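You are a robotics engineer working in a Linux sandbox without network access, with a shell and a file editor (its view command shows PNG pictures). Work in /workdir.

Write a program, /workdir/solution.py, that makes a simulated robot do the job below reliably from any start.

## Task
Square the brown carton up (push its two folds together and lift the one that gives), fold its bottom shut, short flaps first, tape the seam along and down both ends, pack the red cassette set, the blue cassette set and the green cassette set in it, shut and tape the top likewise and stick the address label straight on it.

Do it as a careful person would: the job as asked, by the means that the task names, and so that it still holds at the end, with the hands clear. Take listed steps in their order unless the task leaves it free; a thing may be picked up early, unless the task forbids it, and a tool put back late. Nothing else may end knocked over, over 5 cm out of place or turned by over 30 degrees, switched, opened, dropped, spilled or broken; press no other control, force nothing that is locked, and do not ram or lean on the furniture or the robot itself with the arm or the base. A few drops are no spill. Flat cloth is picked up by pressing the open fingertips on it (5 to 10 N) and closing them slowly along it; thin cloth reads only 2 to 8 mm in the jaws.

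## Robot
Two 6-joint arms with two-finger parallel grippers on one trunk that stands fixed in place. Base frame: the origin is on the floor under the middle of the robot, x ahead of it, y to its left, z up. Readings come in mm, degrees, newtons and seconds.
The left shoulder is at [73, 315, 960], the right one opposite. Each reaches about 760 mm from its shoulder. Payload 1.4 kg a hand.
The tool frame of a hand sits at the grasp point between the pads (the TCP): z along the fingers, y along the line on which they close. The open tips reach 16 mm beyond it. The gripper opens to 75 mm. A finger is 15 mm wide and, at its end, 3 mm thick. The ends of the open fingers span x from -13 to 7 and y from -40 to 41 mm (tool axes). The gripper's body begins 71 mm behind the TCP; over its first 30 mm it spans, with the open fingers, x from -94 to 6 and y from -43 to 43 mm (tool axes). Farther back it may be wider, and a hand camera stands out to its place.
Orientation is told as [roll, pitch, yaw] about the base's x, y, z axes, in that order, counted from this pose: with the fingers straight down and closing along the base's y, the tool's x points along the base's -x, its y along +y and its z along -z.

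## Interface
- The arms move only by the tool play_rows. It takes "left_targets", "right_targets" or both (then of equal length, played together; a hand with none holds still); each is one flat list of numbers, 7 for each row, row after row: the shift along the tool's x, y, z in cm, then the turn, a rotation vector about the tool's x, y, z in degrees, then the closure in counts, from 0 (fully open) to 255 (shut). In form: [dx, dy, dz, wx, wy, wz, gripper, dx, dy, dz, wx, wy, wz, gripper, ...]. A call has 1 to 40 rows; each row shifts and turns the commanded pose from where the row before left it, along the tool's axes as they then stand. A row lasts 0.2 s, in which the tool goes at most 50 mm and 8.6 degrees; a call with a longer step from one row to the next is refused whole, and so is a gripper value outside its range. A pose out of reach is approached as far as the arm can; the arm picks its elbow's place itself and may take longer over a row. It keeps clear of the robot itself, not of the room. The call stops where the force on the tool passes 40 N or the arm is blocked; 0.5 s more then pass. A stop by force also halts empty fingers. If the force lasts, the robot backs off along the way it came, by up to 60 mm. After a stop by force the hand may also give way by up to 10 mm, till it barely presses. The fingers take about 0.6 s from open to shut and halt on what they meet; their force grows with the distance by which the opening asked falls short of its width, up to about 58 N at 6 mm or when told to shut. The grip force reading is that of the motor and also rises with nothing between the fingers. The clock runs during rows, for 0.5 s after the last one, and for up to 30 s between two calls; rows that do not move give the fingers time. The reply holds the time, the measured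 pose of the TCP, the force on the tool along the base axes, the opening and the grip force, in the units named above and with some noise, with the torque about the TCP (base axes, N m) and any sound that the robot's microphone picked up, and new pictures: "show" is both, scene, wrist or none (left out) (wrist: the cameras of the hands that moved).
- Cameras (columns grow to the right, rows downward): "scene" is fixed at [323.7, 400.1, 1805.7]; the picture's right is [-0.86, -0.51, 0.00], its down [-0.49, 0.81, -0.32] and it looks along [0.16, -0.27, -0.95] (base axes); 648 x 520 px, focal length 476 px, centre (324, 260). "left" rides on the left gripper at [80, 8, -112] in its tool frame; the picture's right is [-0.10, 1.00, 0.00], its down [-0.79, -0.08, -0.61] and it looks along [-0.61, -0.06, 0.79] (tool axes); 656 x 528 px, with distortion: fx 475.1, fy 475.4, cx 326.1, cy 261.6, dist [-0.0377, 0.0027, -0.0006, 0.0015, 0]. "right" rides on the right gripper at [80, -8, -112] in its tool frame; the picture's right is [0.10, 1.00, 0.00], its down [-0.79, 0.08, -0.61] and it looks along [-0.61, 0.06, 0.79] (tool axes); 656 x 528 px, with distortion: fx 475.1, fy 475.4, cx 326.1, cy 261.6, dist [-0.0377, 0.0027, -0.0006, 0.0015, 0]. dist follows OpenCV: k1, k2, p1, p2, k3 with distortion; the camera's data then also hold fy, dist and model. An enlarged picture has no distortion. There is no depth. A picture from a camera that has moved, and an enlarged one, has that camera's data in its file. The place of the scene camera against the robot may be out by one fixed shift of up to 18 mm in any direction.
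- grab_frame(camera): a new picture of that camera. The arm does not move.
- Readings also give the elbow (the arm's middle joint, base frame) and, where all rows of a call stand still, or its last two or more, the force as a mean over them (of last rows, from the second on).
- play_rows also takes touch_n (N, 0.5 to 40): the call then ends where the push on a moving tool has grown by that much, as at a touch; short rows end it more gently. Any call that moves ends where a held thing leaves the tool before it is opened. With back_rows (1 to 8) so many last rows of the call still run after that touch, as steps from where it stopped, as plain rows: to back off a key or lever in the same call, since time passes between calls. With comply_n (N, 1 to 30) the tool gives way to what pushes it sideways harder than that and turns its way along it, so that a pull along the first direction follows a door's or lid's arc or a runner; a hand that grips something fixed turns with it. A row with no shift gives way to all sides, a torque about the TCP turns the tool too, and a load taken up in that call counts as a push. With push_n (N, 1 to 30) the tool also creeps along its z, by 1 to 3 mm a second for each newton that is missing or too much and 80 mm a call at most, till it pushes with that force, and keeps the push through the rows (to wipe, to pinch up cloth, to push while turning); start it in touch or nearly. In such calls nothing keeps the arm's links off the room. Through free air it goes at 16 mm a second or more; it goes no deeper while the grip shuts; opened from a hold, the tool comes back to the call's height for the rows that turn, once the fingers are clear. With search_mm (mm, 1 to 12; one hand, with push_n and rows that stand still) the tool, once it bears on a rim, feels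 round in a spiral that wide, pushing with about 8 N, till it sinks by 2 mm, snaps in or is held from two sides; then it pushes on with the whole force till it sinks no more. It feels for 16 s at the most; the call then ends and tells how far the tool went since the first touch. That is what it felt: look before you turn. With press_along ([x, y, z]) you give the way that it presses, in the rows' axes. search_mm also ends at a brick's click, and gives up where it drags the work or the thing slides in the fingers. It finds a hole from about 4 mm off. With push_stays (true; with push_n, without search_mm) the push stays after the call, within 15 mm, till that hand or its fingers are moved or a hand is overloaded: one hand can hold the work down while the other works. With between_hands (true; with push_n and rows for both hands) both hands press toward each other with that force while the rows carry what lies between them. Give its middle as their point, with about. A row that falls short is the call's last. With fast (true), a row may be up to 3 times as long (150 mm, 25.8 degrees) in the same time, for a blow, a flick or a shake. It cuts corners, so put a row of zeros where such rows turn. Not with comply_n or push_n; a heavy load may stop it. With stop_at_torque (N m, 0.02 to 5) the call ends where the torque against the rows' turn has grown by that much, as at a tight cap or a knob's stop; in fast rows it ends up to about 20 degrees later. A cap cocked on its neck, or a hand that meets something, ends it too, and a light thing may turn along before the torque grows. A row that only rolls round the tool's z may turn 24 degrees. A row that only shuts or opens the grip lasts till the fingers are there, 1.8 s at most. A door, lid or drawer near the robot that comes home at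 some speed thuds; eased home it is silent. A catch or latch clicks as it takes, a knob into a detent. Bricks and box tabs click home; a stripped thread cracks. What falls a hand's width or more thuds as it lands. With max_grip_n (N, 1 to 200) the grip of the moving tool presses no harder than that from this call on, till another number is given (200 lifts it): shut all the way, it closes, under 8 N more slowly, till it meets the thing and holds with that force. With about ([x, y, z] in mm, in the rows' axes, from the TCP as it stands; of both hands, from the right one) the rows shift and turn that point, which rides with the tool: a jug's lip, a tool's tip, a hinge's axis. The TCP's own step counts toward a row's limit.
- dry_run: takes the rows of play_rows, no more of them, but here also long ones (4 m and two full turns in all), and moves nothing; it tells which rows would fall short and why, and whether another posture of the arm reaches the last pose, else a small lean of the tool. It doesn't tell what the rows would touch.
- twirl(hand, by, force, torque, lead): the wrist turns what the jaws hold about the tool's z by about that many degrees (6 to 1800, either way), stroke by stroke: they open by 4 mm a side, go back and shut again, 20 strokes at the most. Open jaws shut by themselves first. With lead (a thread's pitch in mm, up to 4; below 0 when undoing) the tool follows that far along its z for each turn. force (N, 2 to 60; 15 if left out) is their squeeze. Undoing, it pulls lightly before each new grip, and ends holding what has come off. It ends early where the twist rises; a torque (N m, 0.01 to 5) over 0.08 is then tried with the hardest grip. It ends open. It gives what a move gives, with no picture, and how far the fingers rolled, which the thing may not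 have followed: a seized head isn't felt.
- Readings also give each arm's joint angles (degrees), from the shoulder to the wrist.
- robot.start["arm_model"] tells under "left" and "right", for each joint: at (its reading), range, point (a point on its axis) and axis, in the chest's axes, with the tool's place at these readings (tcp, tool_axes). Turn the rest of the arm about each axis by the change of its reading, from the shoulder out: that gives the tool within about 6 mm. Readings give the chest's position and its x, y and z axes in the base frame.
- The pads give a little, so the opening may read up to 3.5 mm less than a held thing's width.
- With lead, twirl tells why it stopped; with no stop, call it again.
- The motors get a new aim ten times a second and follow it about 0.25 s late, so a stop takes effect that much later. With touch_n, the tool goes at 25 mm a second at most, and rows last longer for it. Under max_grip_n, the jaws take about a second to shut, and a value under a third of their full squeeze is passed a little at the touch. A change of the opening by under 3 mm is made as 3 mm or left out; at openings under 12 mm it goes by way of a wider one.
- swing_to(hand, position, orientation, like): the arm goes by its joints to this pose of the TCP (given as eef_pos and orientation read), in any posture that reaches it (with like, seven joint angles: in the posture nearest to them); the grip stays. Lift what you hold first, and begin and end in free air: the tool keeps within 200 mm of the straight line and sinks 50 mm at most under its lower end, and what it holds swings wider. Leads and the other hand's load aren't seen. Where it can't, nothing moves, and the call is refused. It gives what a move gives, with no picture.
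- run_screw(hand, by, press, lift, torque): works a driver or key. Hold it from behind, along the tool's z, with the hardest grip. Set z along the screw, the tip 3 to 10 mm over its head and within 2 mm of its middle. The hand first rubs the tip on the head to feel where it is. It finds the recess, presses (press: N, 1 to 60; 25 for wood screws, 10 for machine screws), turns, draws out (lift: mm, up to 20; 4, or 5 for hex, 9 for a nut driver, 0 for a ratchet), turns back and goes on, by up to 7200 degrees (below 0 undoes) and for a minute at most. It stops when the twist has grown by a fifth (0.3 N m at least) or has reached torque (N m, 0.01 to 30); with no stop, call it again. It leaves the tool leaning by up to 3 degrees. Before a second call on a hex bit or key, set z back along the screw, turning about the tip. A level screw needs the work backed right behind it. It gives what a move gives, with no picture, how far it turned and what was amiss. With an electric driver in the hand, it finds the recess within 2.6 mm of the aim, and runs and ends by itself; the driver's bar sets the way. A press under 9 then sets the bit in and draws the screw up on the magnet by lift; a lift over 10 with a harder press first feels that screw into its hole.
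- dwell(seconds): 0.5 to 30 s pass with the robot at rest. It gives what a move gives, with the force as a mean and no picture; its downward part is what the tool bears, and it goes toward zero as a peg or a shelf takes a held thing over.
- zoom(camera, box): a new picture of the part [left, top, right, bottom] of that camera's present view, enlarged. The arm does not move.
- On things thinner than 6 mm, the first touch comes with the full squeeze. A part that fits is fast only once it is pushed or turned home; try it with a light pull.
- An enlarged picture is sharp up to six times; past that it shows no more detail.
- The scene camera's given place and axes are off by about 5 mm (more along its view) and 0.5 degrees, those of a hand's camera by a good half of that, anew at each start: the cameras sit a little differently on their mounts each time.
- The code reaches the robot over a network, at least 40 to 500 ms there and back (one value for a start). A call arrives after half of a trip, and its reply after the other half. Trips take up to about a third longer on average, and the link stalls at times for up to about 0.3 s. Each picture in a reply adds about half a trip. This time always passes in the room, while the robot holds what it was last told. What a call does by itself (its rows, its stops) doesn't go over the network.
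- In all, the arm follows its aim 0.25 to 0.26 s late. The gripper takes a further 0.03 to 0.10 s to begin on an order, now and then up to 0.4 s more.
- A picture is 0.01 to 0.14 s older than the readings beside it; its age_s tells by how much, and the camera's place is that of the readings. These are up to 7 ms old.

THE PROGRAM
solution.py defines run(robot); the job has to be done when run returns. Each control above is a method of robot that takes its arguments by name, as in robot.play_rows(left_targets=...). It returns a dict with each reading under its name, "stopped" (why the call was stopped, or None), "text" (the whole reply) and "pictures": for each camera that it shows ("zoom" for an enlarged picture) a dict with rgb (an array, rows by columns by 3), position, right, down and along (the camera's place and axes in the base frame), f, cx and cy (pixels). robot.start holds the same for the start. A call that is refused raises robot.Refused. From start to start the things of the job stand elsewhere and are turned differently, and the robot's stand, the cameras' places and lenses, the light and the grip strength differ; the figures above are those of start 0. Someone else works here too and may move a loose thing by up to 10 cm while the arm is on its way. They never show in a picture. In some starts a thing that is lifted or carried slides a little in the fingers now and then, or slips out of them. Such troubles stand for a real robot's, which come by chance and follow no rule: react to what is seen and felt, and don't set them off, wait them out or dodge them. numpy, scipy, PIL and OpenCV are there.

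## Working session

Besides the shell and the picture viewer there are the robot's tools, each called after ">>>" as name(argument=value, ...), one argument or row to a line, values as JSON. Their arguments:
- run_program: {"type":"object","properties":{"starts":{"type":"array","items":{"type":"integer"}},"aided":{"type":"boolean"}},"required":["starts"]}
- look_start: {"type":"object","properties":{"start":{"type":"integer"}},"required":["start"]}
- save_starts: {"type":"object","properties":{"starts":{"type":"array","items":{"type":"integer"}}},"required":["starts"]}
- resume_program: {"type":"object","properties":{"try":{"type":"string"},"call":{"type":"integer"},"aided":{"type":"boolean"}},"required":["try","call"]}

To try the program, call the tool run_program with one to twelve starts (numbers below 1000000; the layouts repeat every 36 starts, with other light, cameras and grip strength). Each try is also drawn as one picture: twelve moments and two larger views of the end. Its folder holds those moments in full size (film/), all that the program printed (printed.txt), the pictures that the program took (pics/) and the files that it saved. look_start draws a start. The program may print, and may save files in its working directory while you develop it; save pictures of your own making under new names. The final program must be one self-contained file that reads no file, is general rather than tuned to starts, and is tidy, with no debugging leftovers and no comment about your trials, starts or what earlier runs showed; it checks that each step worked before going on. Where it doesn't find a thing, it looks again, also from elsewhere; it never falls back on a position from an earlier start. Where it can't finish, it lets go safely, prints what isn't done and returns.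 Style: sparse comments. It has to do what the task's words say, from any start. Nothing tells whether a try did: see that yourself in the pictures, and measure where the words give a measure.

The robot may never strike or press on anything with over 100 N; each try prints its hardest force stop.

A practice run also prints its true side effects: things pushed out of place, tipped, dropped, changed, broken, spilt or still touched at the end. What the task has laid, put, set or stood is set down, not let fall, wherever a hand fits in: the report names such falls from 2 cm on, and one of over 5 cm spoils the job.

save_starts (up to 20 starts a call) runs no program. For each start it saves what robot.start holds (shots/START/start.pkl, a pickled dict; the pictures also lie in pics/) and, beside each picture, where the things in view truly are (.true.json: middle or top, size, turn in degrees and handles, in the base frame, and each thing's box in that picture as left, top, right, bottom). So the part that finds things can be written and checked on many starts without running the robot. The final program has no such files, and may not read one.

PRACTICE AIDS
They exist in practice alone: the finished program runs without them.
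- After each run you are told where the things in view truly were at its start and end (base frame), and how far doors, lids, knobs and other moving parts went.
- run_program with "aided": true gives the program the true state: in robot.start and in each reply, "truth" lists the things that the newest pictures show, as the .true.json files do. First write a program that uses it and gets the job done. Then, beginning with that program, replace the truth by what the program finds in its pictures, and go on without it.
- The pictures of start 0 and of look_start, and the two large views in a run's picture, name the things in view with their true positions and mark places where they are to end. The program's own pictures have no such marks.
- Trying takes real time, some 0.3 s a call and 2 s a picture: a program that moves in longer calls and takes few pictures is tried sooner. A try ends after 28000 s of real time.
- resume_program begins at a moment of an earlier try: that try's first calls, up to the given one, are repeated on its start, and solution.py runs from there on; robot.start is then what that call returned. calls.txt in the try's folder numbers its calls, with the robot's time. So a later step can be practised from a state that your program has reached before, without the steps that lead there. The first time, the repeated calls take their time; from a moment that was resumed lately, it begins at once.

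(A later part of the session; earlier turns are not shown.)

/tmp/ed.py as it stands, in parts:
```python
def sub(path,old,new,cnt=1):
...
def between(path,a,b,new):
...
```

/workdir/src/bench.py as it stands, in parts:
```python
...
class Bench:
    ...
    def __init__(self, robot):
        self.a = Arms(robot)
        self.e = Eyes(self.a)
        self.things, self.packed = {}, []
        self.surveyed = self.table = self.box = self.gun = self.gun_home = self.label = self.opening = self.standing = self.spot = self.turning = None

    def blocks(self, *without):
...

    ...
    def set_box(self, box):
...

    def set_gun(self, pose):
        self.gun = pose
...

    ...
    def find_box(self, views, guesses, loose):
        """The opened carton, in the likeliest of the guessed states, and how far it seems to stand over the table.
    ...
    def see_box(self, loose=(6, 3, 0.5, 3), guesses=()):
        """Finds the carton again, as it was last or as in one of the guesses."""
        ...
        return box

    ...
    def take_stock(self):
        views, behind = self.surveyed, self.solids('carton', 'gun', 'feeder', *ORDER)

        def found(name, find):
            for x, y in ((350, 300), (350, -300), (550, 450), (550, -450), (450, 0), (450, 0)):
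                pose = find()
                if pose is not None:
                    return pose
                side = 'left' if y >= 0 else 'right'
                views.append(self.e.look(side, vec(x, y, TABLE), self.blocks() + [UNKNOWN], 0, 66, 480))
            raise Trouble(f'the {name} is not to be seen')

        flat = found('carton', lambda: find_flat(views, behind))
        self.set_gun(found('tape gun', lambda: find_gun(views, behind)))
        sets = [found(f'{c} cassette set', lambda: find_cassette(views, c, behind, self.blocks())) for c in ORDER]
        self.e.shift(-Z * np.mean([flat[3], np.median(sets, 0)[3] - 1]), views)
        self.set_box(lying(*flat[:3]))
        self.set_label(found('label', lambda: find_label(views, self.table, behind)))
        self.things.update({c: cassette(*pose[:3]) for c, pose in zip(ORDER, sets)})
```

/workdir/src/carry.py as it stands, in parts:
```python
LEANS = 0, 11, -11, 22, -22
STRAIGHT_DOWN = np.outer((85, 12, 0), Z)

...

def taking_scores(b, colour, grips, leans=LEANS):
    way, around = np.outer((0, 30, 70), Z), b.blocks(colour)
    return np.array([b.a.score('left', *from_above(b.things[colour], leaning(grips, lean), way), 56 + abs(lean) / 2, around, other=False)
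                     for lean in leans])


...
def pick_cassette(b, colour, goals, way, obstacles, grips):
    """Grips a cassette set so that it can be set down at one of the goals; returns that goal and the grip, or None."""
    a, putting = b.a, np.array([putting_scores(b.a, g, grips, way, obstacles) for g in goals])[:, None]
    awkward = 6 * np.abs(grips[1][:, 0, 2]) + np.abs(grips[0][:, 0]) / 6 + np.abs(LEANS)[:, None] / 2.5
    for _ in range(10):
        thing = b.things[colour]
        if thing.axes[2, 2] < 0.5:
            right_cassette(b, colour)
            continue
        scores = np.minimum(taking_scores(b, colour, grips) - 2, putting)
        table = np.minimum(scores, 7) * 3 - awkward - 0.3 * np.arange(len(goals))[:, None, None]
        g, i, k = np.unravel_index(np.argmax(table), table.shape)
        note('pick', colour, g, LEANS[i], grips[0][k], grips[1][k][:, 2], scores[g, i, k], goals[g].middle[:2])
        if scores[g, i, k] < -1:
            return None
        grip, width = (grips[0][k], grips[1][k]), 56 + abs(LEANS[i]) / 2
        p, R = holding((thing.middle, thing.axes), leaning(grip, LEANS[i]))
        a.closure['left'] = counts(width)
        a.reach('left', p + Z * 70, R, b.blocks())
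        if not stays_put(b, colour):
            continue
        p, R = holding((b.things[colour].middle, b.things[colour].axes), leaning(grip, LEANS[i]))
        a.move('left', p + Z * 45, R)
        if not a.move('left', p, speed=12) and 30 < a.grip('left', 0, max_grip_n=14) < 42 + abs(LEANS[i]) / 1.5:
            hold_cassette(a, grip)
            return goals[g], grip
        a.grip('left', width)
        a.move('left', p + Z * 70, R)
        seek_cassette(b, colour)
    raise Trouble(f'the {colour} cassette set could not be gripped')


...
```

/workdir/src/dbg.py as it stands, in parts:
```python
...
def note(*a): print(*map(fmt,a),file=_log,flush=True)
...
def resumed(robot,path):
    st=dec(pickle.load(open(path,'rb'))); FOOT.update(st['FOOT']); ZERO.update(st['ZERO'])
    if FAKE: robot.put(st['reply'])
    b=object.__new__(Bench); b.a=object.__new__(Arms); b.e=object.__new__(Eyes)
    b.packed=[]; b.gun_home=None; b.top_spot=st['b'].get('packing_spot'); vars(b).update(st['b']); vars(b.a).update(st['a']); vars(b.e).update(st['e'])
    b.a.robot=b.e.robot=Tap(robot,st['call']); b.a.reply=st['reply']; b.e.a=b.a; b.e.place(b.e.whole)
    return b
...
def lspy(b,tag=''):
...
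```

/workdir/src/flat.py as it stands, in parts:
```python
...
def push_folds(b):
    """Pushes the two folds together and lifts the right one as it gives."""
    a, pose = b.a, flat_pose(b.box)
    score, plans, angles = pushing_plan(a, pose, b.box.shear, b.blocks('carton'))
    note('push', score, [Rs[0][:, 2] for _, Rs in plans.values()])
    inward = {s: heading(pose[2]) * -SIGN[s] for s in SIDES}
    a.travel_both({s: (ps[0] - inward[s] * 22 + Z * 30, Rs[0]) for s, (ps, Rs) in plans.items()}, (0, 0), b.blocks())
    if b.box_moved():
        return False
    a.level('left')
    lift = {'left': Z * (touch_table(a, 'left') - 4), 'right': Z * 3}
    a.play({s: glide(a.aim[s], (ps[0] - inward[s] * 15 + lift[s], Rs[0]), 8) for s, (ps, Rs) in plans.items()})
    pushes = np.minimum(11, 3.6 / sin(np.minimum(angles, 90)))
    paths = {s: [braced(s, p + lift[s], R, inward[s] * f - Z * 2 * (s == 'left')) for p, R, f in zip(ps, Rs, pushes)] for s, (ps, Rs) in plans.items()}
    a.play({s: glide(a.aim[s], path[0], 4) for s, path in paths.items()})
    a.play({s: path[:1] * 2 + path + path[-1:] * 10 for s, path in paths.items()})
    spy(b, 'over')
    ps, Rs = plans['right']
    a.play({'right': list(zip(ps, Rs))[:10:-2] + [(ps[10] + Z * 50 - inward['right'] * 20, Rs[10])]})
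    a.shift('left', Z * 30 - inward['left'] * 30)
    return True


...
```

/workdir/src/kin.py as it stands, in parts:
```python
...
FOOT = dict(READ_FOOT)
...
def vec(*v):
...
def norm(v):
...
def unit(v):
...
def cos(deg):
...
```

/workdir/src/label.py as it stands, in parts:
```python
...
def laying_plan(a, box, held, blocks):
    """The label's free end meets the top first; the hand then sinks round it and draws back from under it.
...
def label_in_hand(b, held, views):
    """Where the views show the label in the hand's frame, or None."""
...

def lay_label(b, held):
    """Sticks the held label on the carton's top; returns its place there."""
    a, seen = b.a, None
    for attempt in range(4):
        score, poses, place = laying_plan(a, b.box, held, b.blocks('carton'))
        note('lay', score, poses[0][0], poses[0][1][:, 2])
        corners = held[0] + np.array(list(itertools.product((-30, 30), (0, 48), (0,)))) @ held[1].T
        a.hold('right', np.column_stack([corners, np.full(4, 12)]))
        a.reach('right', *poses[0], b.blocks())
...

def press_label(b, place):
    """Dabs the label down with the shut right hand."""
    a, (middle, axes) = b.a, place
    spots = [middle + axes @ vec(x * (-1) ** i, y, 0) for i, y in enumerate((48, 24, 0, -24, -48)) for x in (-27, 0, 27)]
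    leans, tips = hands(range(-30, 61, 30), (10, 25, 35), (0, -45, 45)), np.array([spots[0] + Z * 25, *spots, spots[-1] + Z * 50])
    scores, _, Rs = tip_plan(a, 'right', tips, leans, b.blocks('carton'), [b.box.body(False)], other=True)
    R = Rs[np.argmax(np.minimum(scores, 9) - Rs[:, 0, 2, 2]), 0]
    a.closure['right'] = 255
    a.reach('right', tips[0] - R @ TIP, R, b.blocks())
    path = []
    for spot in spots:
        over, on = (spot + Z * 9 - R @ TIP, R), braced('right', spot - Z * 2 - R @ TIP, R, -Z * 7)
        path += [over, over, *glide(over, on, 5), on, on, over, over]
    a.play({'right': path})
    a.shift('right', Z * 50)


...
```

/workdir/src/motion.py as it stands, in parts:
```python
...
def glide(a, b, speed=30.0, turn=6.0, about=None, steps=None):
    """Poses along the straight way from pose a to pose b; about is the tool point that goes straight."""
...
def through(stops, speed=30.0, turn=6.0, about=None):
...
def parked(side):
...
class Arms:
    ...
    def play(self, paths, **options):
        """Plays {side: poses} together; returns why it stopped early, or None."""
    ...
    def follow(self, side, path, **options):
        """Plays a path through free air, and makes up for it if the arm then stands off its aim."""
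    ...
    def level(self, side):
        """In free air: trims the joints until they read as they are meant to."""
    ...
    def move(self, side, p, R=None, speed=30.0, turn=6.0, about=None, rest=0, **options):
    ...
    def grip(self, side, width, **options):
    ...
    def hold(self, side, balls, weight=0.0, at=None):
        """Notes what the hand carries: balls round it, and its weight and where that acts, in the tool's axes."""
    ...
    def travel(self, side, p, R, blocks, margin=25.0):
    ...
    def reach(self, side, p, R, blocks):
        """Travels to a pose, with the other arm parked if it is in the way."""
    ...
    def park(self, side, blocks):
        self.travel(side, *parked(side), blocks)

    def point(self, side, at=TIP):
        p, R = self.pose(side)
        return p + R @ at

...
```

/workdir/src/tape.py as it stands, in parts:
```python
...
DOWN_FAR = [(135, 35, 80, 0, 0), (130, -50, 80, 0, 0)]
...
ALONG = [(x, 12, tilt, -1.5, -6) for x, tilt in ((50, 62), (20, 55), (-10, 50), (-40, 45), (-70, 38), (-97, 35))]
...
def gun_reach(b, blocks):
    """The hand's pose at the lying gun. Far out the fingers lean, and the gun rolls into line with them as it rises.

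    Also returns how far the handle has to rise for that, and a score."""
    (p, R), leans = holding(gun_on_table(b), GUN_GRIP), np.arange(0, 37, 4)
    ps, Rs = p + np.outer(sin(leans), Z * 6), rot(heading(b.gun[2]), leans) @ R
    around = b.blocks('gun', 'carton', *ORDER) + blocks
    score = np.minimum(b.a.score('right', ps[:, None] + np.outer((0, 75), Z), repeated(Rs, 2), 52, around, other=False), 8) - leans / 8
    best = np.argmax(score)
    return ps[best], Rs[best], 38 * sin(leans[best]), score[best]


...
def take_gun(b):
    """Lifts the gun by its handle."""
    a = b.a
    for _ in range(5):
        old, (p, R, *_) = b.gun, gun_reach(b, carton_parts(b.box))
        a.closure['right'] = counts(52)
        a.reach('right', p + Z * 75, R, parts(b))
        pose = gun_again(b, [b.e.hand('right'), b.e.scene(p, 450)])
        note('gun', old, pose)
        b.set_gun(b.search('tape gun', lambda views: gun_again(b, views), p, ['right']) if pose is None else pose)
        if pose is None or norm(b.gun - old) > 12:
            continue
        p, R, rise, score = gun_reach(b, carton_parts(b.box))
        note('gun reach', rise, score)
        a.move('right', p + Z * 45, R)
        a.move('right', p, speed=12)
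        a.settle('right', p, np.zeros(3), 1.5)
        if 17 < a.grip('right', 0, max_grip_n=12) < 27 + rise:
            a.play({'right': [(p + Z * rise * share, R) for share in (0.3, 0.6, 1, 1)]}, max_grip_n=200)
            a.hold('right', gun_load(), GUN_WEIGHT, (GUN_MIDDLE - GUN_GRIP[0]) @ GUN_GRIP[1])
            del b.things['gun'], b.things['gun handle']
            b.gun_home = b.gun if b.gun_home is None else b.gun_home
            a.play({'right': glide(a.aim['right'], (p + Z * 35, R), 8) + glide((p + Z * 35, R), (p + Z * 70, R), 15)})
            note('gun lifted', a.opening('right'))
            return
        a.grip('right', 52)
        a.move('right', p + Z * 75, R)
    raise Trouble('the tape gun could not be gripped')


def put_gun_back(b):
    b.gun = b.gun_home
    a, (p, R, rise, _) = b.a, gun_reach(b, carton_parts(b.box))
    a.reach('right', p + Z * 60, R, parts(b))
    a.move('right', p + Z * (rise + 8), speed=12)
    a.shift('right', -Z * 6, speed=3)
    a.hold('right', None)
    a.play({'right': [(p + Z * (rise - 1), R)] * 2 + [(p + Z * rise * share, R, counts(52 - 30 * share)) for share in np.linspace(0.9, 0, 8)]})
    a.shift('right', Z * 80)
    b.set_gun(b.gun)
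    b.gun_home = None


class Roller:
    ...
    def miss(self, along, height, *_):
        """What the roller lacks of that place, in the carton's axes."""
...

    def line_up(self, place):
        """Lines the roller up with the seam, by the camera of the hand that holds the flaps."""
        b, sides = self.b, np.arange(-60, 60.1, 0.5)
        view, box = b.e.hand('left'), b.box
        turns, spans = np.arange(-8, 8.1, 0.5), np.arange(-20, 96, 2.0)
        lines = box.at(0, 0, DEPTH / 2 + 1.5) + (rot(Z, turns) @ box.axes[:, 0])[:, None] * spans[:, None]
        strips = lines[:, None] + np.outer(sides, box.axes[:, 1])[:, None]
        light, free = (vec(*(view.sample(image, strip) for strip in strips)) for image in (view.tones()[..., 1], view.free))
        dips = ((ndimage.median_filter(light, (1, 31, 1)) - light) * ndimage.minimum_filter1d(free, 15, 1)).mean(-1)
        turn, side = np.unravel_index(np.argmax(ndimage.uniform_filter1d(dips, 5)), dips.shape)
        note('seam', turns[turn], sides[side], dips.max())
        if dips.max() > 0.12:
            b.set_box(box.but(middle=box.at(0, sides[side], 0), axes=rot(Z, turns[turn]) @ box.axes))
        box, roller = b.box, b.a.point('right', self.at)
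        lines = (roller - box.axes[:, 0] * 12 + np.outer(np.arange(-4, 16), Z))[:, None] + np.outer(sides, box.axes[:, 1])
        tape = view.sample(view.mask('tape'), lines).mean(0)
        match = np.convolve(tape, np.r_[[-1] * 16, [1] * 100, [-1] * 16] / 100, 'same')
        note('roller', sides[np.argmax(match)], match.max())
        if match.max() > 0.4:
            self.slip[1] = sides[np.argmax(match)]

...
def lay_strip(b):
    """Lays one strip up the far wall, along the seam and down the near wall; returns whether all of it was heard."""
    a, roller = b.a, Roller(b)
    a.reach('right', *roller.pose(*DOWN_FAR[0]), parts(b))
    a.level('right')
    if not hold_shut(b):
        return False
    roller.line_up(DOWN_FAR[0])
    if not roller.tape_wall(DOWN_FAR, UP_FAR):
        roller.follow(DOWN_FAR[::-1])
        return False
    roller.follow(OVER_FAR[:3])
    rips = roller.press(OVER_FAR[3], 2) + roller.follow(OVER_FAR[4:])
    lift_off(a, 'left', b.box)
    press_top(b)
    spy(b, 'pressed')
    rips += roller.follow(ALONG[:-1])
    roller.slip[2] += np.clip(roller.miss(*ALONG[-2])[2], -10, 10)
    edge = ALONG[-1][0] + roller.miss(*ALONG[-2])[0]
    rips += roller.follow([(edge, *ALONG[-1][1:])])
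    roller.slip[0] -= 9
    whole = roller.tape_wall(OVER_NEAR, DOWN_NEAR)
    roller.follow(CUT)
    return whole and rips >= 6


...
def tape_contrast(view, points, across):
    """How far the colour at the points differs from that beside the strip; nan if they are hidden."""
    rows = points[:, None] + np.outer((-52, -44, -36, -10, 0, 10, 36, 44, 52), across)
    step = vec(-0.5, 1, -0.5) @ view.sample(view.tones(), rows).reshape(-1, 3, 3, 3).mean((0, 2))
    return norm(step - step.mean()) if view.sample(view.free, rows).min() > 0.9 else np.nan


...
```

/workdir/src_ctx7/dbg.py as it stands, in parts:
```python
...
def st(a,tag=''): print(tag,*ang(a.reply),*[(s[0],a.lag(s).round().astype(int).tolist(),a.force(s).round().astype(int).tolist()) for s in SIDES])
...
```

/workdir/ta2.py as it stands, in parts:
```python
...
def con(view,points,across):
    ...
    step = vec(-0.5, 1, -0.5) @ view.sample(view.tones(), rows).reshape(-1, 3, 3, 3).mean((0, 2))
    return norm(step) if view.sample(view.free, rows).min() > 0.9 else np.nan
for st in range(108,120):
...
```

```bash
cd /workdir && python3 - <<'E'
from ed import *
sub('tape.py',"""    \"\"\"How far the colour at the points differs from that beside the strip; nan if they are hidden.\"\"\"
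    rows = points[:, None] + np.outer((-52, -44, -36, -10, 0, 10, 36, 44, 52), across)
""","""    \"\"\"How far the picture at the points differs from that beside the strip; nan if they are hidden.\"\"\"
    rows = points[:, None] + np.outer((-52, -44, -36, -12, -7, 9, 36, 44, 52), across)
""")
sub('tape.py',"norm(step - step.mean()) if","norm(step) if")
sub('tape.py',"""    edge = ALONG[-1][0] + roller.miss(*ALONG[-2])[0]
    rips += roller.follow([(edge, *ALONG[-1][1:])])
""","""    for edge in ALONG[-1][0] + roller.miss(*ALONG[-2])[0] - vec(0, 5, 10):
        rips += roller.follow([(edge, *ALONG[-1][1:])])
        if roller.miss(*ALONG[-1])[2] > 6:
            break
""")
sub('tape.py',"def line_up(self, place):","def line_up(self):")
sub('tape.py',"roller.line_up(DOWN_FAR[0])","roller.line_up()")
sub('tape.py',"np.arange(0, 37, 4)","np.arange(0, 45, 4)")
sub('tape.py',"""            b.gun_home = b.gun if b.gun_home is None else b.gun_home
""","""            if b.gun_left is not None and norm((b.gun - b.gun_left)[:2]) > 25:
                b.gun_home = b.gun
            b.gun_left = None
""")
sub('tape.py',"""    b.gun = b.gun_home
    a, (p""","""    \"\"\"Lays the gun where it belongs; if that is far out, a little nearer.\"\"\"
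    b.gun = b.gun_home
    b.gun = b.gun_home + unit((FOOT['right'] - b.gun) * (1, 1, 0)) * min(gun_reach(b, [])[2], 14)
    a, (p""")
sub('tape.py',"""    b.set_gun(b.gun)
    b.gun_home = None
""","""    b.set_gun(b.gun)
    b.gun_left = b.gun
""")
sub('bench.py',"""        self.surveyed = self.table = self.box = self.gun = self.gun_home = self.label = self.opening = self.standing = self.spot = self.turning = None
""","""        self.surveyed = self.table = self.box = self.gun = self.gun_home = self.gun_left = None
        self.label = self.label_held = self.label_laid = self.opening = self.standing = self.spot = self.turning = None
""")
sub('bench.py',"""        sets = [found""","""        self.gun_home = self.gun_left = self.gun
        sets = [found""")
sub('dbg.py',"b.packed=[]; b.gun_home=None; b.top_spot=st['b'].get('packing_spot'); vars(b).update(st['b']);","b.label_held=b.label_laid=None; vars(b).update(st['b']); b.gun_left=b.gun; b.gun_home=b.gun if b.gun_home is None else b.gun_home;")
sub('flat.py',"Z * 2 * (s == 'left')","Z * 5 * (s == 'left')")
# cassettes
sub('carry.py',"LEANS = 0, 11, -11, 22, -22\n","# How far the fingers lean across a cassette set as they come down on it, how wide they stand, and how awkward that is.\nTAKES = np.array([(0, 56, 0), (11, 61, 4.4), (-11, 61, 4.4), (22, 67, 8.8), (-22, 67, 8.8), (0, 44, 14)])\n")
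sub('carry.py',"def taking_scores(b, colour, grips, leans=LEANS):","def taking_scores(b, colour, grips):")
sub('carry.py',"""way), 56 + abs(lean) / 2, around, other=False)
                     for lean in leans])""","""way), width, around, other=False)
                     for lean, width, _ in TAKES])""")
sub('carry.py',"+ np.abs(LEANS)[:, None] / 2.5","+ TAKES[:, 2:]")
sub('carry.py',"note('pick', colour, g, LEANS[i],","note('pick', colour, g, TAKES[i],")
sub('carry.py',"grip, width = (grips[0][k], grips[1][k]), 56 + abs(LEANS[i]) / 2","grip, (lean, width, _) = (grips[0][k], grips[1][k]), TAKES[i]")
sub('carry.py',"LEANS[i]","lean",9)
sub('carry.py',"""        a.move('left', p + Z * 45, R)
        if not a.move""","""        a.move('left', p + Z * 45, R)
        if width < 50:
            a.level('left')
        if not a.move""")
sub('motion.py',"""        self.travel(side, *parked(side), blocks)
""","""        try:
            self.travel(side, *parked(side), blocks)
        except NoWay:
            self.travel(side, *parked(side), blocks, margin=8)
""")
# label
between('label.py',"def lay_label","def press_label",'''def lay_label(b):
    """Sticks the held label on the carton's top."""
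    a, held = b.a, b.label_held
    for attempt in range(4):
        score, poses, place = laying_plan(a, b.box, held, b.blocks('carton'))
        note('lay', score, poses[0][0], poses[0][1][:, 2])
        corners = held[0] + np.array(list(itertools.product((-30, 30), (0, 48), (0,)))) @ held[1].T
        a.hold('right', np.column_stack([corners, np.full(4, 12)]))
        a.reach('right', *poses[0], b.blocks())
        a.level('right')
        old, views = b.box, b.views(place[0] + Z * 30, ['left'], ((25, 55, 330), (0, 70, 380))[attempt % 2], 340)
        a.hold('right', None)
        found = b.find_box(views, [old], (5, 3, 0.3, 0.1))
        b.set_box(b.see_box((5, 3, 0.3, 0.1)) if found is None else found[0])
        if norm(b.box.middle - old.middle) > 12 or b.box.axes[:, 0] @ old.axes[:, 0] < cos(6):
            continue
        seen = label_in_hand(b, held, views)
        if seen is not None or attempt:
            held = seen or held
            break
    a.park('left', b.blocks())
    score, poses, place = laying_plan(a, b.box, held, b.blocks('carton'))
    a.move('right', *poses[0])
    a.level('right')
    lspy(b, 'hover')
    b.label_held, b.label_laid = None, place
    a.play({'right': through(poses[:-2], 4)})
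    lspy(b, 'down')
    a.grip('right', 10)
    a.play({'right': glide(*poses[-3:-1], 3) + glide(*poses[-2:], 8)})
    lspy(b, 'laid')


''')
E
grep -n "a.hold('right', None)" src/label.py; for f in runs/07*/log.txt runs/08*/log.txt; do awk -v f=${f:5:12} '/held thing/{print f, substr(p,1,22), "|", $6, $7} {if ($0 !~ /resync|holds/) p=$0}' $f; done | awk '{printf "%s; ", $0}' | cut -c1-2500
```

```text
123:        a.hold('right', None)
076_start4/l gun [ 574.4 -433.6  -9 | 6 (right; 076_start6/l pick green 0 [ 0.  0.  | 2 (left; 077_start13/   #808 open tip [ 240. | 6 (right; 077_start20/    call 566 heard: thu | 9 (left; 077_start23/ pick red 0 0 [ 0.  0.  | 6 (left; 080_start25/ gripped 70.8 | 5 (left; 081_start24/ gun lifted 21.8 | 4 (right; 081_start24/ gun reach 15.5 1.7 | 2 (right; 081_start26/    call 507 heard: thu | 8 (left; 081_start26/    call 552 heard: thu | 15 (left; 081_start29/ pick blue 1 0 [ 0.  0. | 4 (left; 081_start31/    call 492 heard: thu | 9 (left; 081_start33/ pick red 0 0 [28.  0.  | 4 (left; 081_start33/    call 565 heard: thu | 15 (left; 083_start108 gun reach 13.0 3.0 | 6 (right; 083_start110 gun reach 0.0 8.0 | 8 (right; 083_start110 gun lifted 21.8 | 6 (right; 083_start110 gun reach 15.5 1.7 | 2 (right; 083_start119 pick blue 1 0 [ 0.  0. | 4 (left; 083_start119 gun reach 15.5 1.7 | 1 (right; 
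```

```bash
cd /workdir && wc -l src/* && cat src/label.py
```

```text
   108 src/bench.py
    69 src/box.py
   102 src/calib.py
    57 src/cam.py
   341 src/carry.py
     1 src/cfg.py
   101 src/dbg.py
   164 src/erect.py
   123 src/eyes.py
    95 src/find.py
   270 src/flat.py
     3 src/head.txt
   158 src/kin.py
   186 src/label.py
    89 src/main.py
   360 src/motion.py
    46 src/pack.py
     1 src/res.py
   134 src/see.py
   146 src/shut.py
   140 src/shut_ctx10.py
    94 src/shut_old.py
    89 src/space.py
   228 src/steps.py
   305 src/tape.py
    24 src/tape_old.py
   149 src/turn.py
    11 src/x0.py
    30 src/x1.py
     5 src/x10.py
    46 src/x11.py
    11 src/x12.py
    22 src/x13.py
    16 src/x2.py
    23 src/x3.py
    16 src/x4.py
    37 src/x5.py
    50 src/x6.py
    30 src/x7.py
    20 src/x8.py
    22 src/x9.py
    31 src/x_basic.py
  3953 total
# The near finger's pad against the label's overhanging edge: how far ahead of and above that edge's place, and the opening.
LIFT = ((4, 1, 75), (5.5, 8, 75), (8.5, 15, 75), (13, 20, 75), (15, 22, 60), (17, 23, 45), (18, 24, 30), (19, 25, 15), (20, 26, 0))
PEEL = np.array([(2, 15), (8, 30), (25, 55), (50, 80), (50, 110)])
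SHEET = np.column_stack([Z, X, Y])


def shut_box(x, y, yaw):
    return Carton((x, y, TABLE + 50), yaw, folds=[90] * 4, under=[90] * 4)


def label_grip(label, bend, skew, flip, spare):
    """The near finger comes down spare short of the label's overhanging end and turns it up; the far one then closes on it.

    Returns the hand's path, and where the peeled label's middle and axes will be in its frame."""
    u, v = heading(label[2]), heading(label[2] + 90)
    R = rot(u, -bend) @ frame(v * cos(skew) - u * sin(skew), Z * flip)
    axes, shallow = R.T @ rot(u, -bend - 2) @ rot(Z, label[2]), max(0, 22 - 75 * cos(bend))
    edge = vec(*label[:2], TABLE + 75) - v * LABEL[1] / 2 - R[:, 2] * shallow
    path = [(edge + v * ahead + Z * up + R[:, 1] * flip * width / 2, R, counts(width)) for ahead, up, width in ((-spare, 0, 75), *LIFT)]
    return path, (axes[:, 1] * (LABEL[1] / 2 + shallow - 9), axes)


def peeling(label, pose):
    return [(pose[0] + heading(label[2] + 90) * ahead + Z * up, pose[1]) for ahead, up in PEEL]


def peeling_score(b, grip):
    path = label_grip(b.label, *grip)[0]
    (p, R, _), around = path[0], b.blocks('feeder', 'carton')
    stages = (75, [p + Z * 45, p, path[1][0]]), (15, [pose[0] for pose in path[-2:] + peeling(b.label, path[-1])[1::2]])
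    return min(b.a.score('right', np.array([ps]), repeated(R[None], len(ps)), width, around, [b.things['feeder']], False)[0] for width, ps in stages)


def laying_plan(a, box, held, blocks):
    """The label's free end meets the top first; the hand then sinks round it and draws back from under it.

    Returns the score, the hand's poses and the place where the label comes to lie."""
    (middle, axes), options = held, []
    free = (middle - TIP) @ axes[:, 1] + LABEL[1] / 2
    root = middle + axes[:, 1] * (LABEL[1] / 2 - free)
    for turn, side, tilt in itertools.product((-90, 90), (-24, 24), (40, 45, 50)):
        lying_axes, place = box.axes @ rot(Z, turn), box.at(0, side, DEPTH / 2 + 1.5)
        arc = [(free * cos(t) - 0.08 * (tilt - t), free * sin(t)) for t in np.linspace(tilt, 5, 9)]
        way = [np.add(arc[0], (0, 28)), *arc, np.add(arc[-1], (30, 6)), np.add(arc[-1], (60, 36))]
        R = lying_axes @ rot(X, -tilt) @ axes.T
        ps = np.array([place + lying_axes[:, 1] * (LABEL[1] / 2 - back) + Z * up - R @ root for back, up in way])
        score = a.score('right', ps[None], repeated(R[None], len(ps)), 10, blocks, [box.body(False)], False)[0]
        options.append((min(score, 8) - (tilt - 40) / 5, [(p, R) for p in ps], (place, lying_axes)))
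    return max(options, key=lambda option: option[0])


def label_again(b, views):
    others = b.solids('feeder')
    pose = best_fit(lambda k: [label_sheet(*k)], [b.label], (4, 4, 2), views, 'paper', others, 4, least=0.7)
    return find_label(views, b.table, others) if pose is None else pose


def best_label_grip(b, box):
    """A grip that peels the label and can lay it on the carton, and its score."""
    grips = sorted(itertools.product((66, 72, 77, 81, 85), (0, -15, 15, -30, 30), (1, -1), (10, 3)), key=lambda g: g[0] + abs(g[1]) / 3 - 3 * g[3])
    layable = lambda grip: laying_plan(b.a, box, label_grip(b.label, *grip)[1], b.blocks('carton'))[0]
    grip, score = first_good(grips, (lambda grip: peeling_score(b, grip), layable), 6)
    note('label grip', grip, score)
    return grip, score


def peel_label(b):
    """Peels the label off its feeder; returns where it should be in the hand's frame."""
    a, sure = b.a, False
    for _ in range(6):
        old, grip = b.label, best_label_grip(b, b.box)[0]
        p, R, a.closure['right'] = label_grip(old, *grip)[0][0]
        a.reach('right', p + Z * 45, R, b.blocks())
        a.level('right')
        pose = label_again(b, [b.e.hand('right'), b.e.scene(p, 380)])
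        note('label', old, pose, [(t['centre'], t['yaw']) for t in thing('address label')])
        if pose is None and not sure:
            b.set_label(b.search('label', lambda views: label_again(b, views), p, ['right']))
            sure = True
            continue
        b.set_label(old if pose is None else pose)
        sure = False
        if norm(b.label - old) > 10:
            continue
        path, held = label_grip(b.label, *grip)
        a.move('right', *path[0][:2], speed=8)
        a.settle('right', path[0][0], np.zeros(3))
        path = [(p + a.aim['right'][0] - path[0][0], R, closure) for p, R, closure in path]
        lspy(b, 'open')
        a.play({'right': [pose for pose in path[1:5] for _ in range(3)]})
        lspy(b, 'raised')
        a.play({'right': [pose for pose in path[5:] for _ in range(3)] + path[-1:] * 4}, max_grip_n=25)
        lspy(b, 'pinched')
        a.play({'right': through([a.aim['right'], *peeling(b.label, a.aim['right'])], 6)})
        lspy(b, 'peeled')
        a.shift('right', Y * 90 + Z * 20)
        if FAKE or best_fit(lambda k: [label_sheet(*k)], [b.label], (3, 3, 2), [b.e.scene(path[0][0], 380)], 'paper', (), 4, least=0.7) is None:
            return held
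    raise Trouble('the label does not come off its feeder')


def label_in_hand(b, held, views):
    """Where the views show the label in the hand's frame, or None."""
    p, R = b.a.pose('right')
    moved = lambda k: (held[0] + held[1] @ k[:3], held[1] @ from_rotvec(k[3:]))
    shape = lambda k: [Block(p + R @ moved(k)[0], R @ moved(k)[1] @ SHEET, (0.2, *LABEL))]
    k = best_fit(shape, [np.zeros(6)], (4, 5, 3, 4, 2, 3), views, 'paper', (), 4, least=0.6)
    note('in hand', k, SUPPORT[0], None if k is None else shape(k)[0].middle, [(t['centre'], t['yaw'], t['tilt']) for t in thing('address label')])
    return None if k is None else moved(k)


def lay_label(b):
    """Sticks the held label on the carton's top."""
    a, held = b.a, b.label_held
    for attempt in range(4):
        score, poses, place = laying_plan(a, b.box, held, b.blocks('carton'))
        note('lay', score, poses[0][0], poses[0][1][:, 2])
        corners = held[0] + np.array(list(itertools.product((-30, 30), (0, 48), (0,)))) @ held[1].T
        a.hold('right', np.column_stack([corners, np.full(4, 12)]))
        a.reach('right', *poses[0], b.blocks())
        a.level('right')
        old, views = b.box, b.views(place[0] + Z * 30, ['left'], ((25, 55, 330), (0, 70, 380))[attempt % 2], 340)
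        a.hold('right', None)
        found = b.find_box(views, [old], (5, 3, 0.3, 0.1))
        b.set_box(b.see_box((5, 3, 0.3, 0.1)) if found is None else found[0])
        if norm(b.box.middle - old.middle) > 12 or b.box.axes[:, 0] @ old.axes[:, 0] < cos(6):
            continue
        seen = label_in_hand(b, held, views)
        if seen is not None or attempt:
            held = seen or held
            break
    a.park('left', b.blocks())
    score, poses, place = laying_plan(a, b.box, held, b.blocks('carton'))
    a.move('right', *poses[0])
    a.level('right')
    lspy(b, 'hover')
    b.label_held, b.label_laid = None, place
    a.play({'right': through(poses[:-2], 4)})
    lspy(b, 'down')
    a.grip('right', 10)
    a.play({'right': glide(*poses[-3:-1], 3) + glide(*poses[-2:], 8)})
    lspy(b, 'laid')


def press_label(b, place):
    """Dabs the label down with the shut right hand."""
    a, (middle, axes) = b.a, place
    spots = [middle + axes @ vec(x * (-1) ** i, y, 0) for i, y in enumerate((48, 24, 0, -24, -48)) for x in (-27, 0, 27)]
    leans, tips = hands(range(-30, 61, 30), (10, 25, 35), (0, -45, 45)), np.array([spots[0] + Z * 25, *spots, spots[-1] + Z * 50])
    scores, _, Rs = tip_plan(a, 'right', tips, leans, b.blocks('carton'), [b.box.body(False)], other=True)
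    R = Rs[np.argmax(np.minimum(scores, 9) - Rs[:, 0, 2, 2]), 0]
    a.closure['right'] = 255
    a.reach('right', tips[0] - R @ TIP, R, b.blocks())
    path = []
    for spot in spots:
        over, on = (spot + Z * 9 - R @ TIP, R), braced('right', spot - Z * 2 - R @ TIP, R, -Z * 7)
        path += [over, over, *glide(over, on, 5), on, on, over, over]
    a.play({'right': path})
    a.shift('right', Z * 50)


def label_askew(b, place):
    """By how many degrees the label lies askew on the carton; None if it is not to be seen there."""
    views = b.views(place[0], ['left'], (0, 70, 380), 340)
    found = b.find_box(views, [b.box], (3, 2, 0.3, 0.1))
    box = b.box if found is None else found[0]
    guess = *place[0][:2], bearing(place[1][:, 0])
    pose = best_fit(lambda k: [label_sheet(*k, place[0][2] - TABLE)], [guess], (8, 8, 5), views, 'paper', (), 4, least=0.7)
    note('label lies', pose, guess, SUPPORT[0], box.middle, bearing(box.axes[:, 0]), [(t['centre'], t['yaw'], t['tilt']) for t in thing('address label')])
    return None if pose is None else abs(wrap(pose[2] - bearing(box.axes[:, 0]), 90))


def stick_label(b):
    a, blocks = b.a, b.blocks('carton')
    if best_label_grip(b, b.box)[1] < 2:
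        held = label_grip(b.label, *best_label_grip(b, shut_box(*b.turning))[0])[1]
        layable = lambda box: laying_plan(a, box, held, blocks)[0]
        spots = (shut_box(*place) for place in np.linspace(place_of(b.box), b.turning + (20, -20, 20), 7))
        bring_box(b, first_good(spots, (layable, lambda box: carrying_plan(a, box, place_of(box), 0, blocks)[0]), 7)[0], lambda box: layable(box) > 5)
    a.park('left', b.blocks())
    place = lay_label(b, peel_label(b))
    press_label(b, place)
    a.park('right', b.blocks())
    askew = label_askew(b, place)
    if askew is None or askew > 8:
        raise Trouble('the label does not lie straight on the carton')
```

```bash
cd /workdir && cat src/main.py && cat src/dbg.py && cat mk3.sh
```

```text
def work_spot(b, height, under):
    """Where the standing carton is best folded and taped."""
    a, blocks = b.a, b.blocks('carton', *ORDER)
    places = sorted(itertools.product(range(410, 561, 15), range(-150, 101, 20), range(-55, -14, 5)),
                    key=lambda p: norm(vec(p[0] - 485, p[1] + 50, (p[2] + 40) * 4)))

    def room(box):
        rim = outline(Block((*box.middle[:2], TABLE + 30), box.axes, box.body().size))
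        return min(inside(b.table, rim).min() - 10, gap(rim, blocks[1:]) - 25)

    spot, score = first_good((Carton((x, y, TABLE + height), yaw, under=[under] * 4) for x, y, yaw in places),
                             (room, lambda box: 9 - gun_hindrance(b, box), lambda box: taping_plan(a, box, b.blocks('carton', 'gun', *ORDER))[0],
                              lambda box: first_plan(a, box, blocks)[0] + 4,
                              lambda box: straddle_plan(a, box, blocks)[0] + 1, lambda box: pressing_plan(a, box, blocks)[0] + 1,
                              lambda box: squaring_plan(a, tube_track(box.but(shear=76), box, 140, box), blocks)[0] + 3 if under == 0 else 8), 8)
    note('spot', score, place_of(spot))
    return spot


def find_things(b):
    b.take_stock()
    b.spot, b.turning = work_spot(b, 119, 0), turning_place(b)
    b.standing = standing_place(b)
    b.opening = opening_place(b)


def shut_top(b):
    b.spot = work_spot(b, 50, 90)
    shut(b)


STEPS = (('survey the table', Bench.get_bearings), ('find the things', find_things), ('make room', make_room),
         ('open the carton', open_carton), ('stand it up', stand_up), ('square it', square), ('fold the bottom shut', shut),
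         ('tape the bottom', tape), ('turn it over', turn_over), ('pack it', pack), ('fold the top shut', shut_top),
         ('tape the top', tape), ('stick the label on', stick_label))


def let_go(b):
    """Sets down what the hands hold, takes them off the carton and parks them."""
    a = b.a
    for side in SIDES:
        if side == 'right' and a.weight[side] is not None:
            a.shift(side, Z * 60)
            put_gun_back(b)
        if a.load[side] is not None:
            a.feel(side, -Z, 220)
            a.hold(side, None)
        a.move(side, *a.pose(side))
        if a.point(side)[2] < TABLE + 250:
            a.grip(side, min(75, a.opening(side) + 12))
            a.shift(side, Z * 20 - a.aim[side][1][:, 2] * 60, speed=12)
    for side in SIDES:
        a.park(side, b.blocks())


def look_again(b):
    if b.opening is None:
        return
    if is_lying(b.box):
        see_lying(b, b.box.shear, 2, 30, 60)
    else:
        see_flaps(b)
    glance(b)


def attempt(b, *actions):
    """Does the actions in turn; returns what went wrong, or None."""
    try:
        for action in actions:
            action(b)
    except (Trouble, b.a.robot.Refused) as trouble:
        note('TROUBLE', repr(trouble), ' '.join(f.name for f in traceback.extract_tb(trouble.__traceback__)[1:]))
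        return trouble
    return None


def run(robot):
    b = Bench(robot)
    for i, (_, step) in enumerate(STEPS):
        trouble = attempt(b, step)
        for last in (False, False, True):
            if trouble is None:
                break
            attempt(b, let_go)
            if last:
                print(f'Stopped because {trouble}. Not done: ' + '; '.join(name for name, _ in STEPS[i:]))
                return
            trouble = attempt(b, look_again, step)
    print('The carton is packed, taped and labelled.')
np.set_printoptions(precision=1,suppress=True,linewidth=200)
import pickle,copy,time,traceback
_log=open('log.txt','w')
def fmt(x):
    if isinstance(x,(float,np.floating)): return '%.1f'%x
    if isinstance(x,np.ndarray): return np.array2string(x,precision=2 if np.abs(x).max(initial=0)<1.01 else 1,suppress_small=True).replace('\n','')
    if isinstance(x,(list,tuple)): return '('+' '.join(map(fmt,x))+')'
    if isinstance(x,dict): return ' '.join(f'{k}={fmt(v)}' for k,v in x.items())
    return str(x)
def note(*a): print(*map(fmt,a),file=_log,flush=True)
FAKE=False; SUPPORT=[0]; _B=[None]; _T=[None]
class Tap:
    def __init__(s,r,n=0): s.r,s.n,s.truth,s.last=r,n,[],None; _T[0]=s
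    def __getattr__(s,n):
        f=getattr(s.r,n)
        if n in('start','Refused'): return f
        def g(**k):
            s.n+=1; r=f(**k)
            if r.get('pictures'): s.truth=r.get('truth',[])
            h=[l for l in r.get('text','').split('\n') if l.startswith('heard')]
            if h: note('   call',s.n,*h)
            return r
        return g
def ang(T):
    d={t['name'].replace('brown carton ',''):t['now'] for t in T if 'now' in t}
    w=[v if k[0] in 'lr' else 180-v for k,v in d.items() if 'wall' in k]
    f=' '.join(k[0].upper()+k.split()[1][0]+':%d'%round(v) for k,v in sorted(d.items(),key=lambda kv:kv[0].split()[1]+kv[0]) if 'flap' in k and abs(v)>=1)
    c={t['name'][13:]:t for t in T if t['name'].startswith('brown carton')}
    mid=[np.add(c[p]['centre'],c[q]['centre'])/2 for p,q in(('','back wall'),('left wall','right wall')) if p in c and q in c]
    return 'W',w[0] if w else None,f,mid[:1] or [t['centre'] for k,t in c.items() if k==''],[(t['yaw'],t['tilt']) for k,t in c.items() if k=='']
def spy(b,tag=''):
    a=b.a
    if FAKE: return
    if tag=='seen': note('  seen',b.box.middle,bearing(b.box.axes[:,0]),b.box.shear,b.box.folds,'|',*ang(_T[0].truth)); return
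    if SPY: a.robot.zoom(camera='scene',box=_box(b,b.box.middle,520))
    note('  #%d'%_T[0].n,tag,*(ang(_T[0].truth) if SPY else ()),*[(s[0],a.lag(s).round().astype(int).tolist(),a.force(s).round().astype(int).tolist(),a.opening(s)) for s in SIDES])
def gspy(b,grip,tag=''):
    if FAKE: return
    a=b.a; p,R=a.pose('right'); G=R@grip[1].T; p=p-G@grip[0]; box=b.box; loc=lambda p,m,A:((p-m)@A-vec(0,0,49.5)).round().astype(int).tolist(); out=[]
    if SPY:
        a.robot.zoom(camera='scene',box=_box(b,(box.middle+p)/2,600)); t=thing('red tape gun'); W=ang(_T[0].truth)
        if t and W[3] and W[4]:
            d=t[0]['tilt']-np.degrees(np.arccos(G[2,2])); GT=rot(np.cross(Z,G[:,2]),d)@G; yaw=bearing(box.axes[:,0]); yaw+=wrap(W[4][0][0]-yaw,180)
            out=['true',loc(np.array(t[0]['centre'])+GT@ROLLER,W[3][0],rot(Z,yaw)),'dtilt',d,W[2],W[3][0],W[4][0][0]]
    note('  #%d'%_T[0].n,tag,'roller',loc(p,box.middle,box.axes),*out,'F',(a.force('right')@box.axes).round(),(a.force('left')@box.axes).round(),a.opening('right'))
def _box(b,middle,size):
    w=b.e.whole; full=vec(*w.rgb.shape[1::-1]); half=full/2*np.clip(size*w.K[0,0]/norm(middle-w.p)/full[1],1/6,.99); c=np.clip(w.project(middle),half,full-half)
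    return [int(v) for v in(*(c-half),*(c+half))]
def thing(name): return [t for t in _T[0].truth if t['name']==name]
_view0=Eyes.view
def _view(self,source,picture):
    v=_view0(self,source,picture); v.truth=_T[0].truth; v.t=self.a.reply['time']; v.n=_T[0].n; v.cal=dict(FOOT),dict(ZERO),copy.deepcopy(self.error),dict(self.white)
    if not FAKE:
        with open('views.pkl','ab') as f: pickle.dump({k:(cv2.imencode('.jpg',x,[1,97])[1] if k=='rgb' else x) for k,x in vars(v).items() if k not in('masks','free')},f)
    return v
Eyes.view=_view
def enc(x):
    if isinstance(x,(Block,Carton,View)): return ('@',type(x).__name__,{k:v for k,v in vars(x).items() if k not in('masks','free','truth','cal')})
    if isinstance(x,dict): return {k:enc(v) for k,v in x.items()}
    return x
def dec(x):
    if isinstance(x,tuple) and len(x)==3 and isinstance(x[0],str) and x[0]=='@':
        o=object.__new__(globals()[x[1]]); vars(o).update(x[2]); return o
    if isinstance(x,dict): return {k:dec(v) for k,v in x.items()}
    return x
def save(b,name):
    if FAKE: return
    st=dict(b={k:v for k,v in vars(b).items() if k not in('a','e','surveyed')},a={k:v for k,v in vars(b.a).items() if k not in('robot','reply')},
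            e={k:v for k,v in vars(b.e).items() if k not in('a','robot')},FOOT=dict(FOOT),ZERO=dict(ZERO),reply={k:v for k,v in b.a.reply.items() if k!='pictures'},call=_T[0].n)
    pickle.dump(enc(st),open(f'ck_{name}.pkl','wb')); note('== checkpoint',name,'call',_T[0].n,'t',b.a.reply['time'],'cpu',time.process_time())
def resumed(robot,path):
    st=dec(pickle.load(open(path,'rb'))); FOOT.update(st['FOOT']); ZERO.update(st['ZERO'])
    if FAKE: robot.put(st['reply'])
    b=object.__new__(Bench); b.a=object.__new__(Arms); b.e=object.__new__(Eyes)
    b.label_held=b.label_laid=None; vars(b).update(st['b']); b.gun_left=b.gun; b.gun_home=b.gun if b.gun_home is None else b.gun_home; vars(b.a).update(st['a']); vars(b.e).update(st['e'])
    b.a.robot=b.e.robot=Tap(robot,st['call']); b.a.reply=st['reply']; b.e.a=b.a; b.e.place(b.e.whole)
    return b
def run(robot):
    b=_B[0]=resumed(robot,FROM) if FROM else Bench(Tap(robot))
    try:
        for i,(name,step) in enumerate(STEPS):
            if FIRST_STEP<=i<=LAST_STEP:
                note('>>',i,name)
                if FAKE: step(b); continue
                trouble=attempt(b,step)
                for last in (False,False,True):
                    if trouble is None: break
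                    attempt(b,let_go)
                    if last: note('GAVE UP',trouble); return
                    trouble=attempt(b,look_again,step)
                save(b,i)
        if 'extra' in globals(): extra(b); save(b,'x')
        note('DONE')
    except Exception:
        note(traceback.format_exc()[-900:])
        if FAKE: raise
def lspy(b,tag=''):
    if FAKE: return
    a=b.a
    if SPY: a.robot.zoom(camera='scene',box=_box(b,a.point('right'),330))
    note('  #%d'%_T[0].n,tag,'tip',a.point('right'),[(t['centre'],t['yaw'],t['tilt']) for t in thing('address label')] if SPY else '',a.lag('right'),a.opening('right'))
#!/bin/bash
# mk3.sh LAST_STEP [RUN CKPT [extra part]] : dev build; prints the call to resume from
cd /workdir; P="kin space cam calib box see find motion eyes bench carry flat erect shut tape turn pack label main dbg"
for p in $P; do touch src/$p.py; done
if [ -n "$2" ] && [ "$2" != - ]; then f=$(ls -d /workdir/runs/$2*| head -1)/ck_$3.pkl; n=${FIRST:-$(( ${3//[!0-9]/} + 1 ))}; python3 -c "import pickle;print('resume','$f',pickle.load(open('$f','rb'))['call'])"; echo "FROM,FIRST_STEP,LAST_STEP,SPY='$f',$n,$1,${SPY:-1}" > src/cfg.py
else echo "FROM,FIRST_STEP,LAST_STEP,SPY=None,0,$1,${SPY:-1}" > src/cfg.py; fi
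./mk.sh $P cfg $4
```

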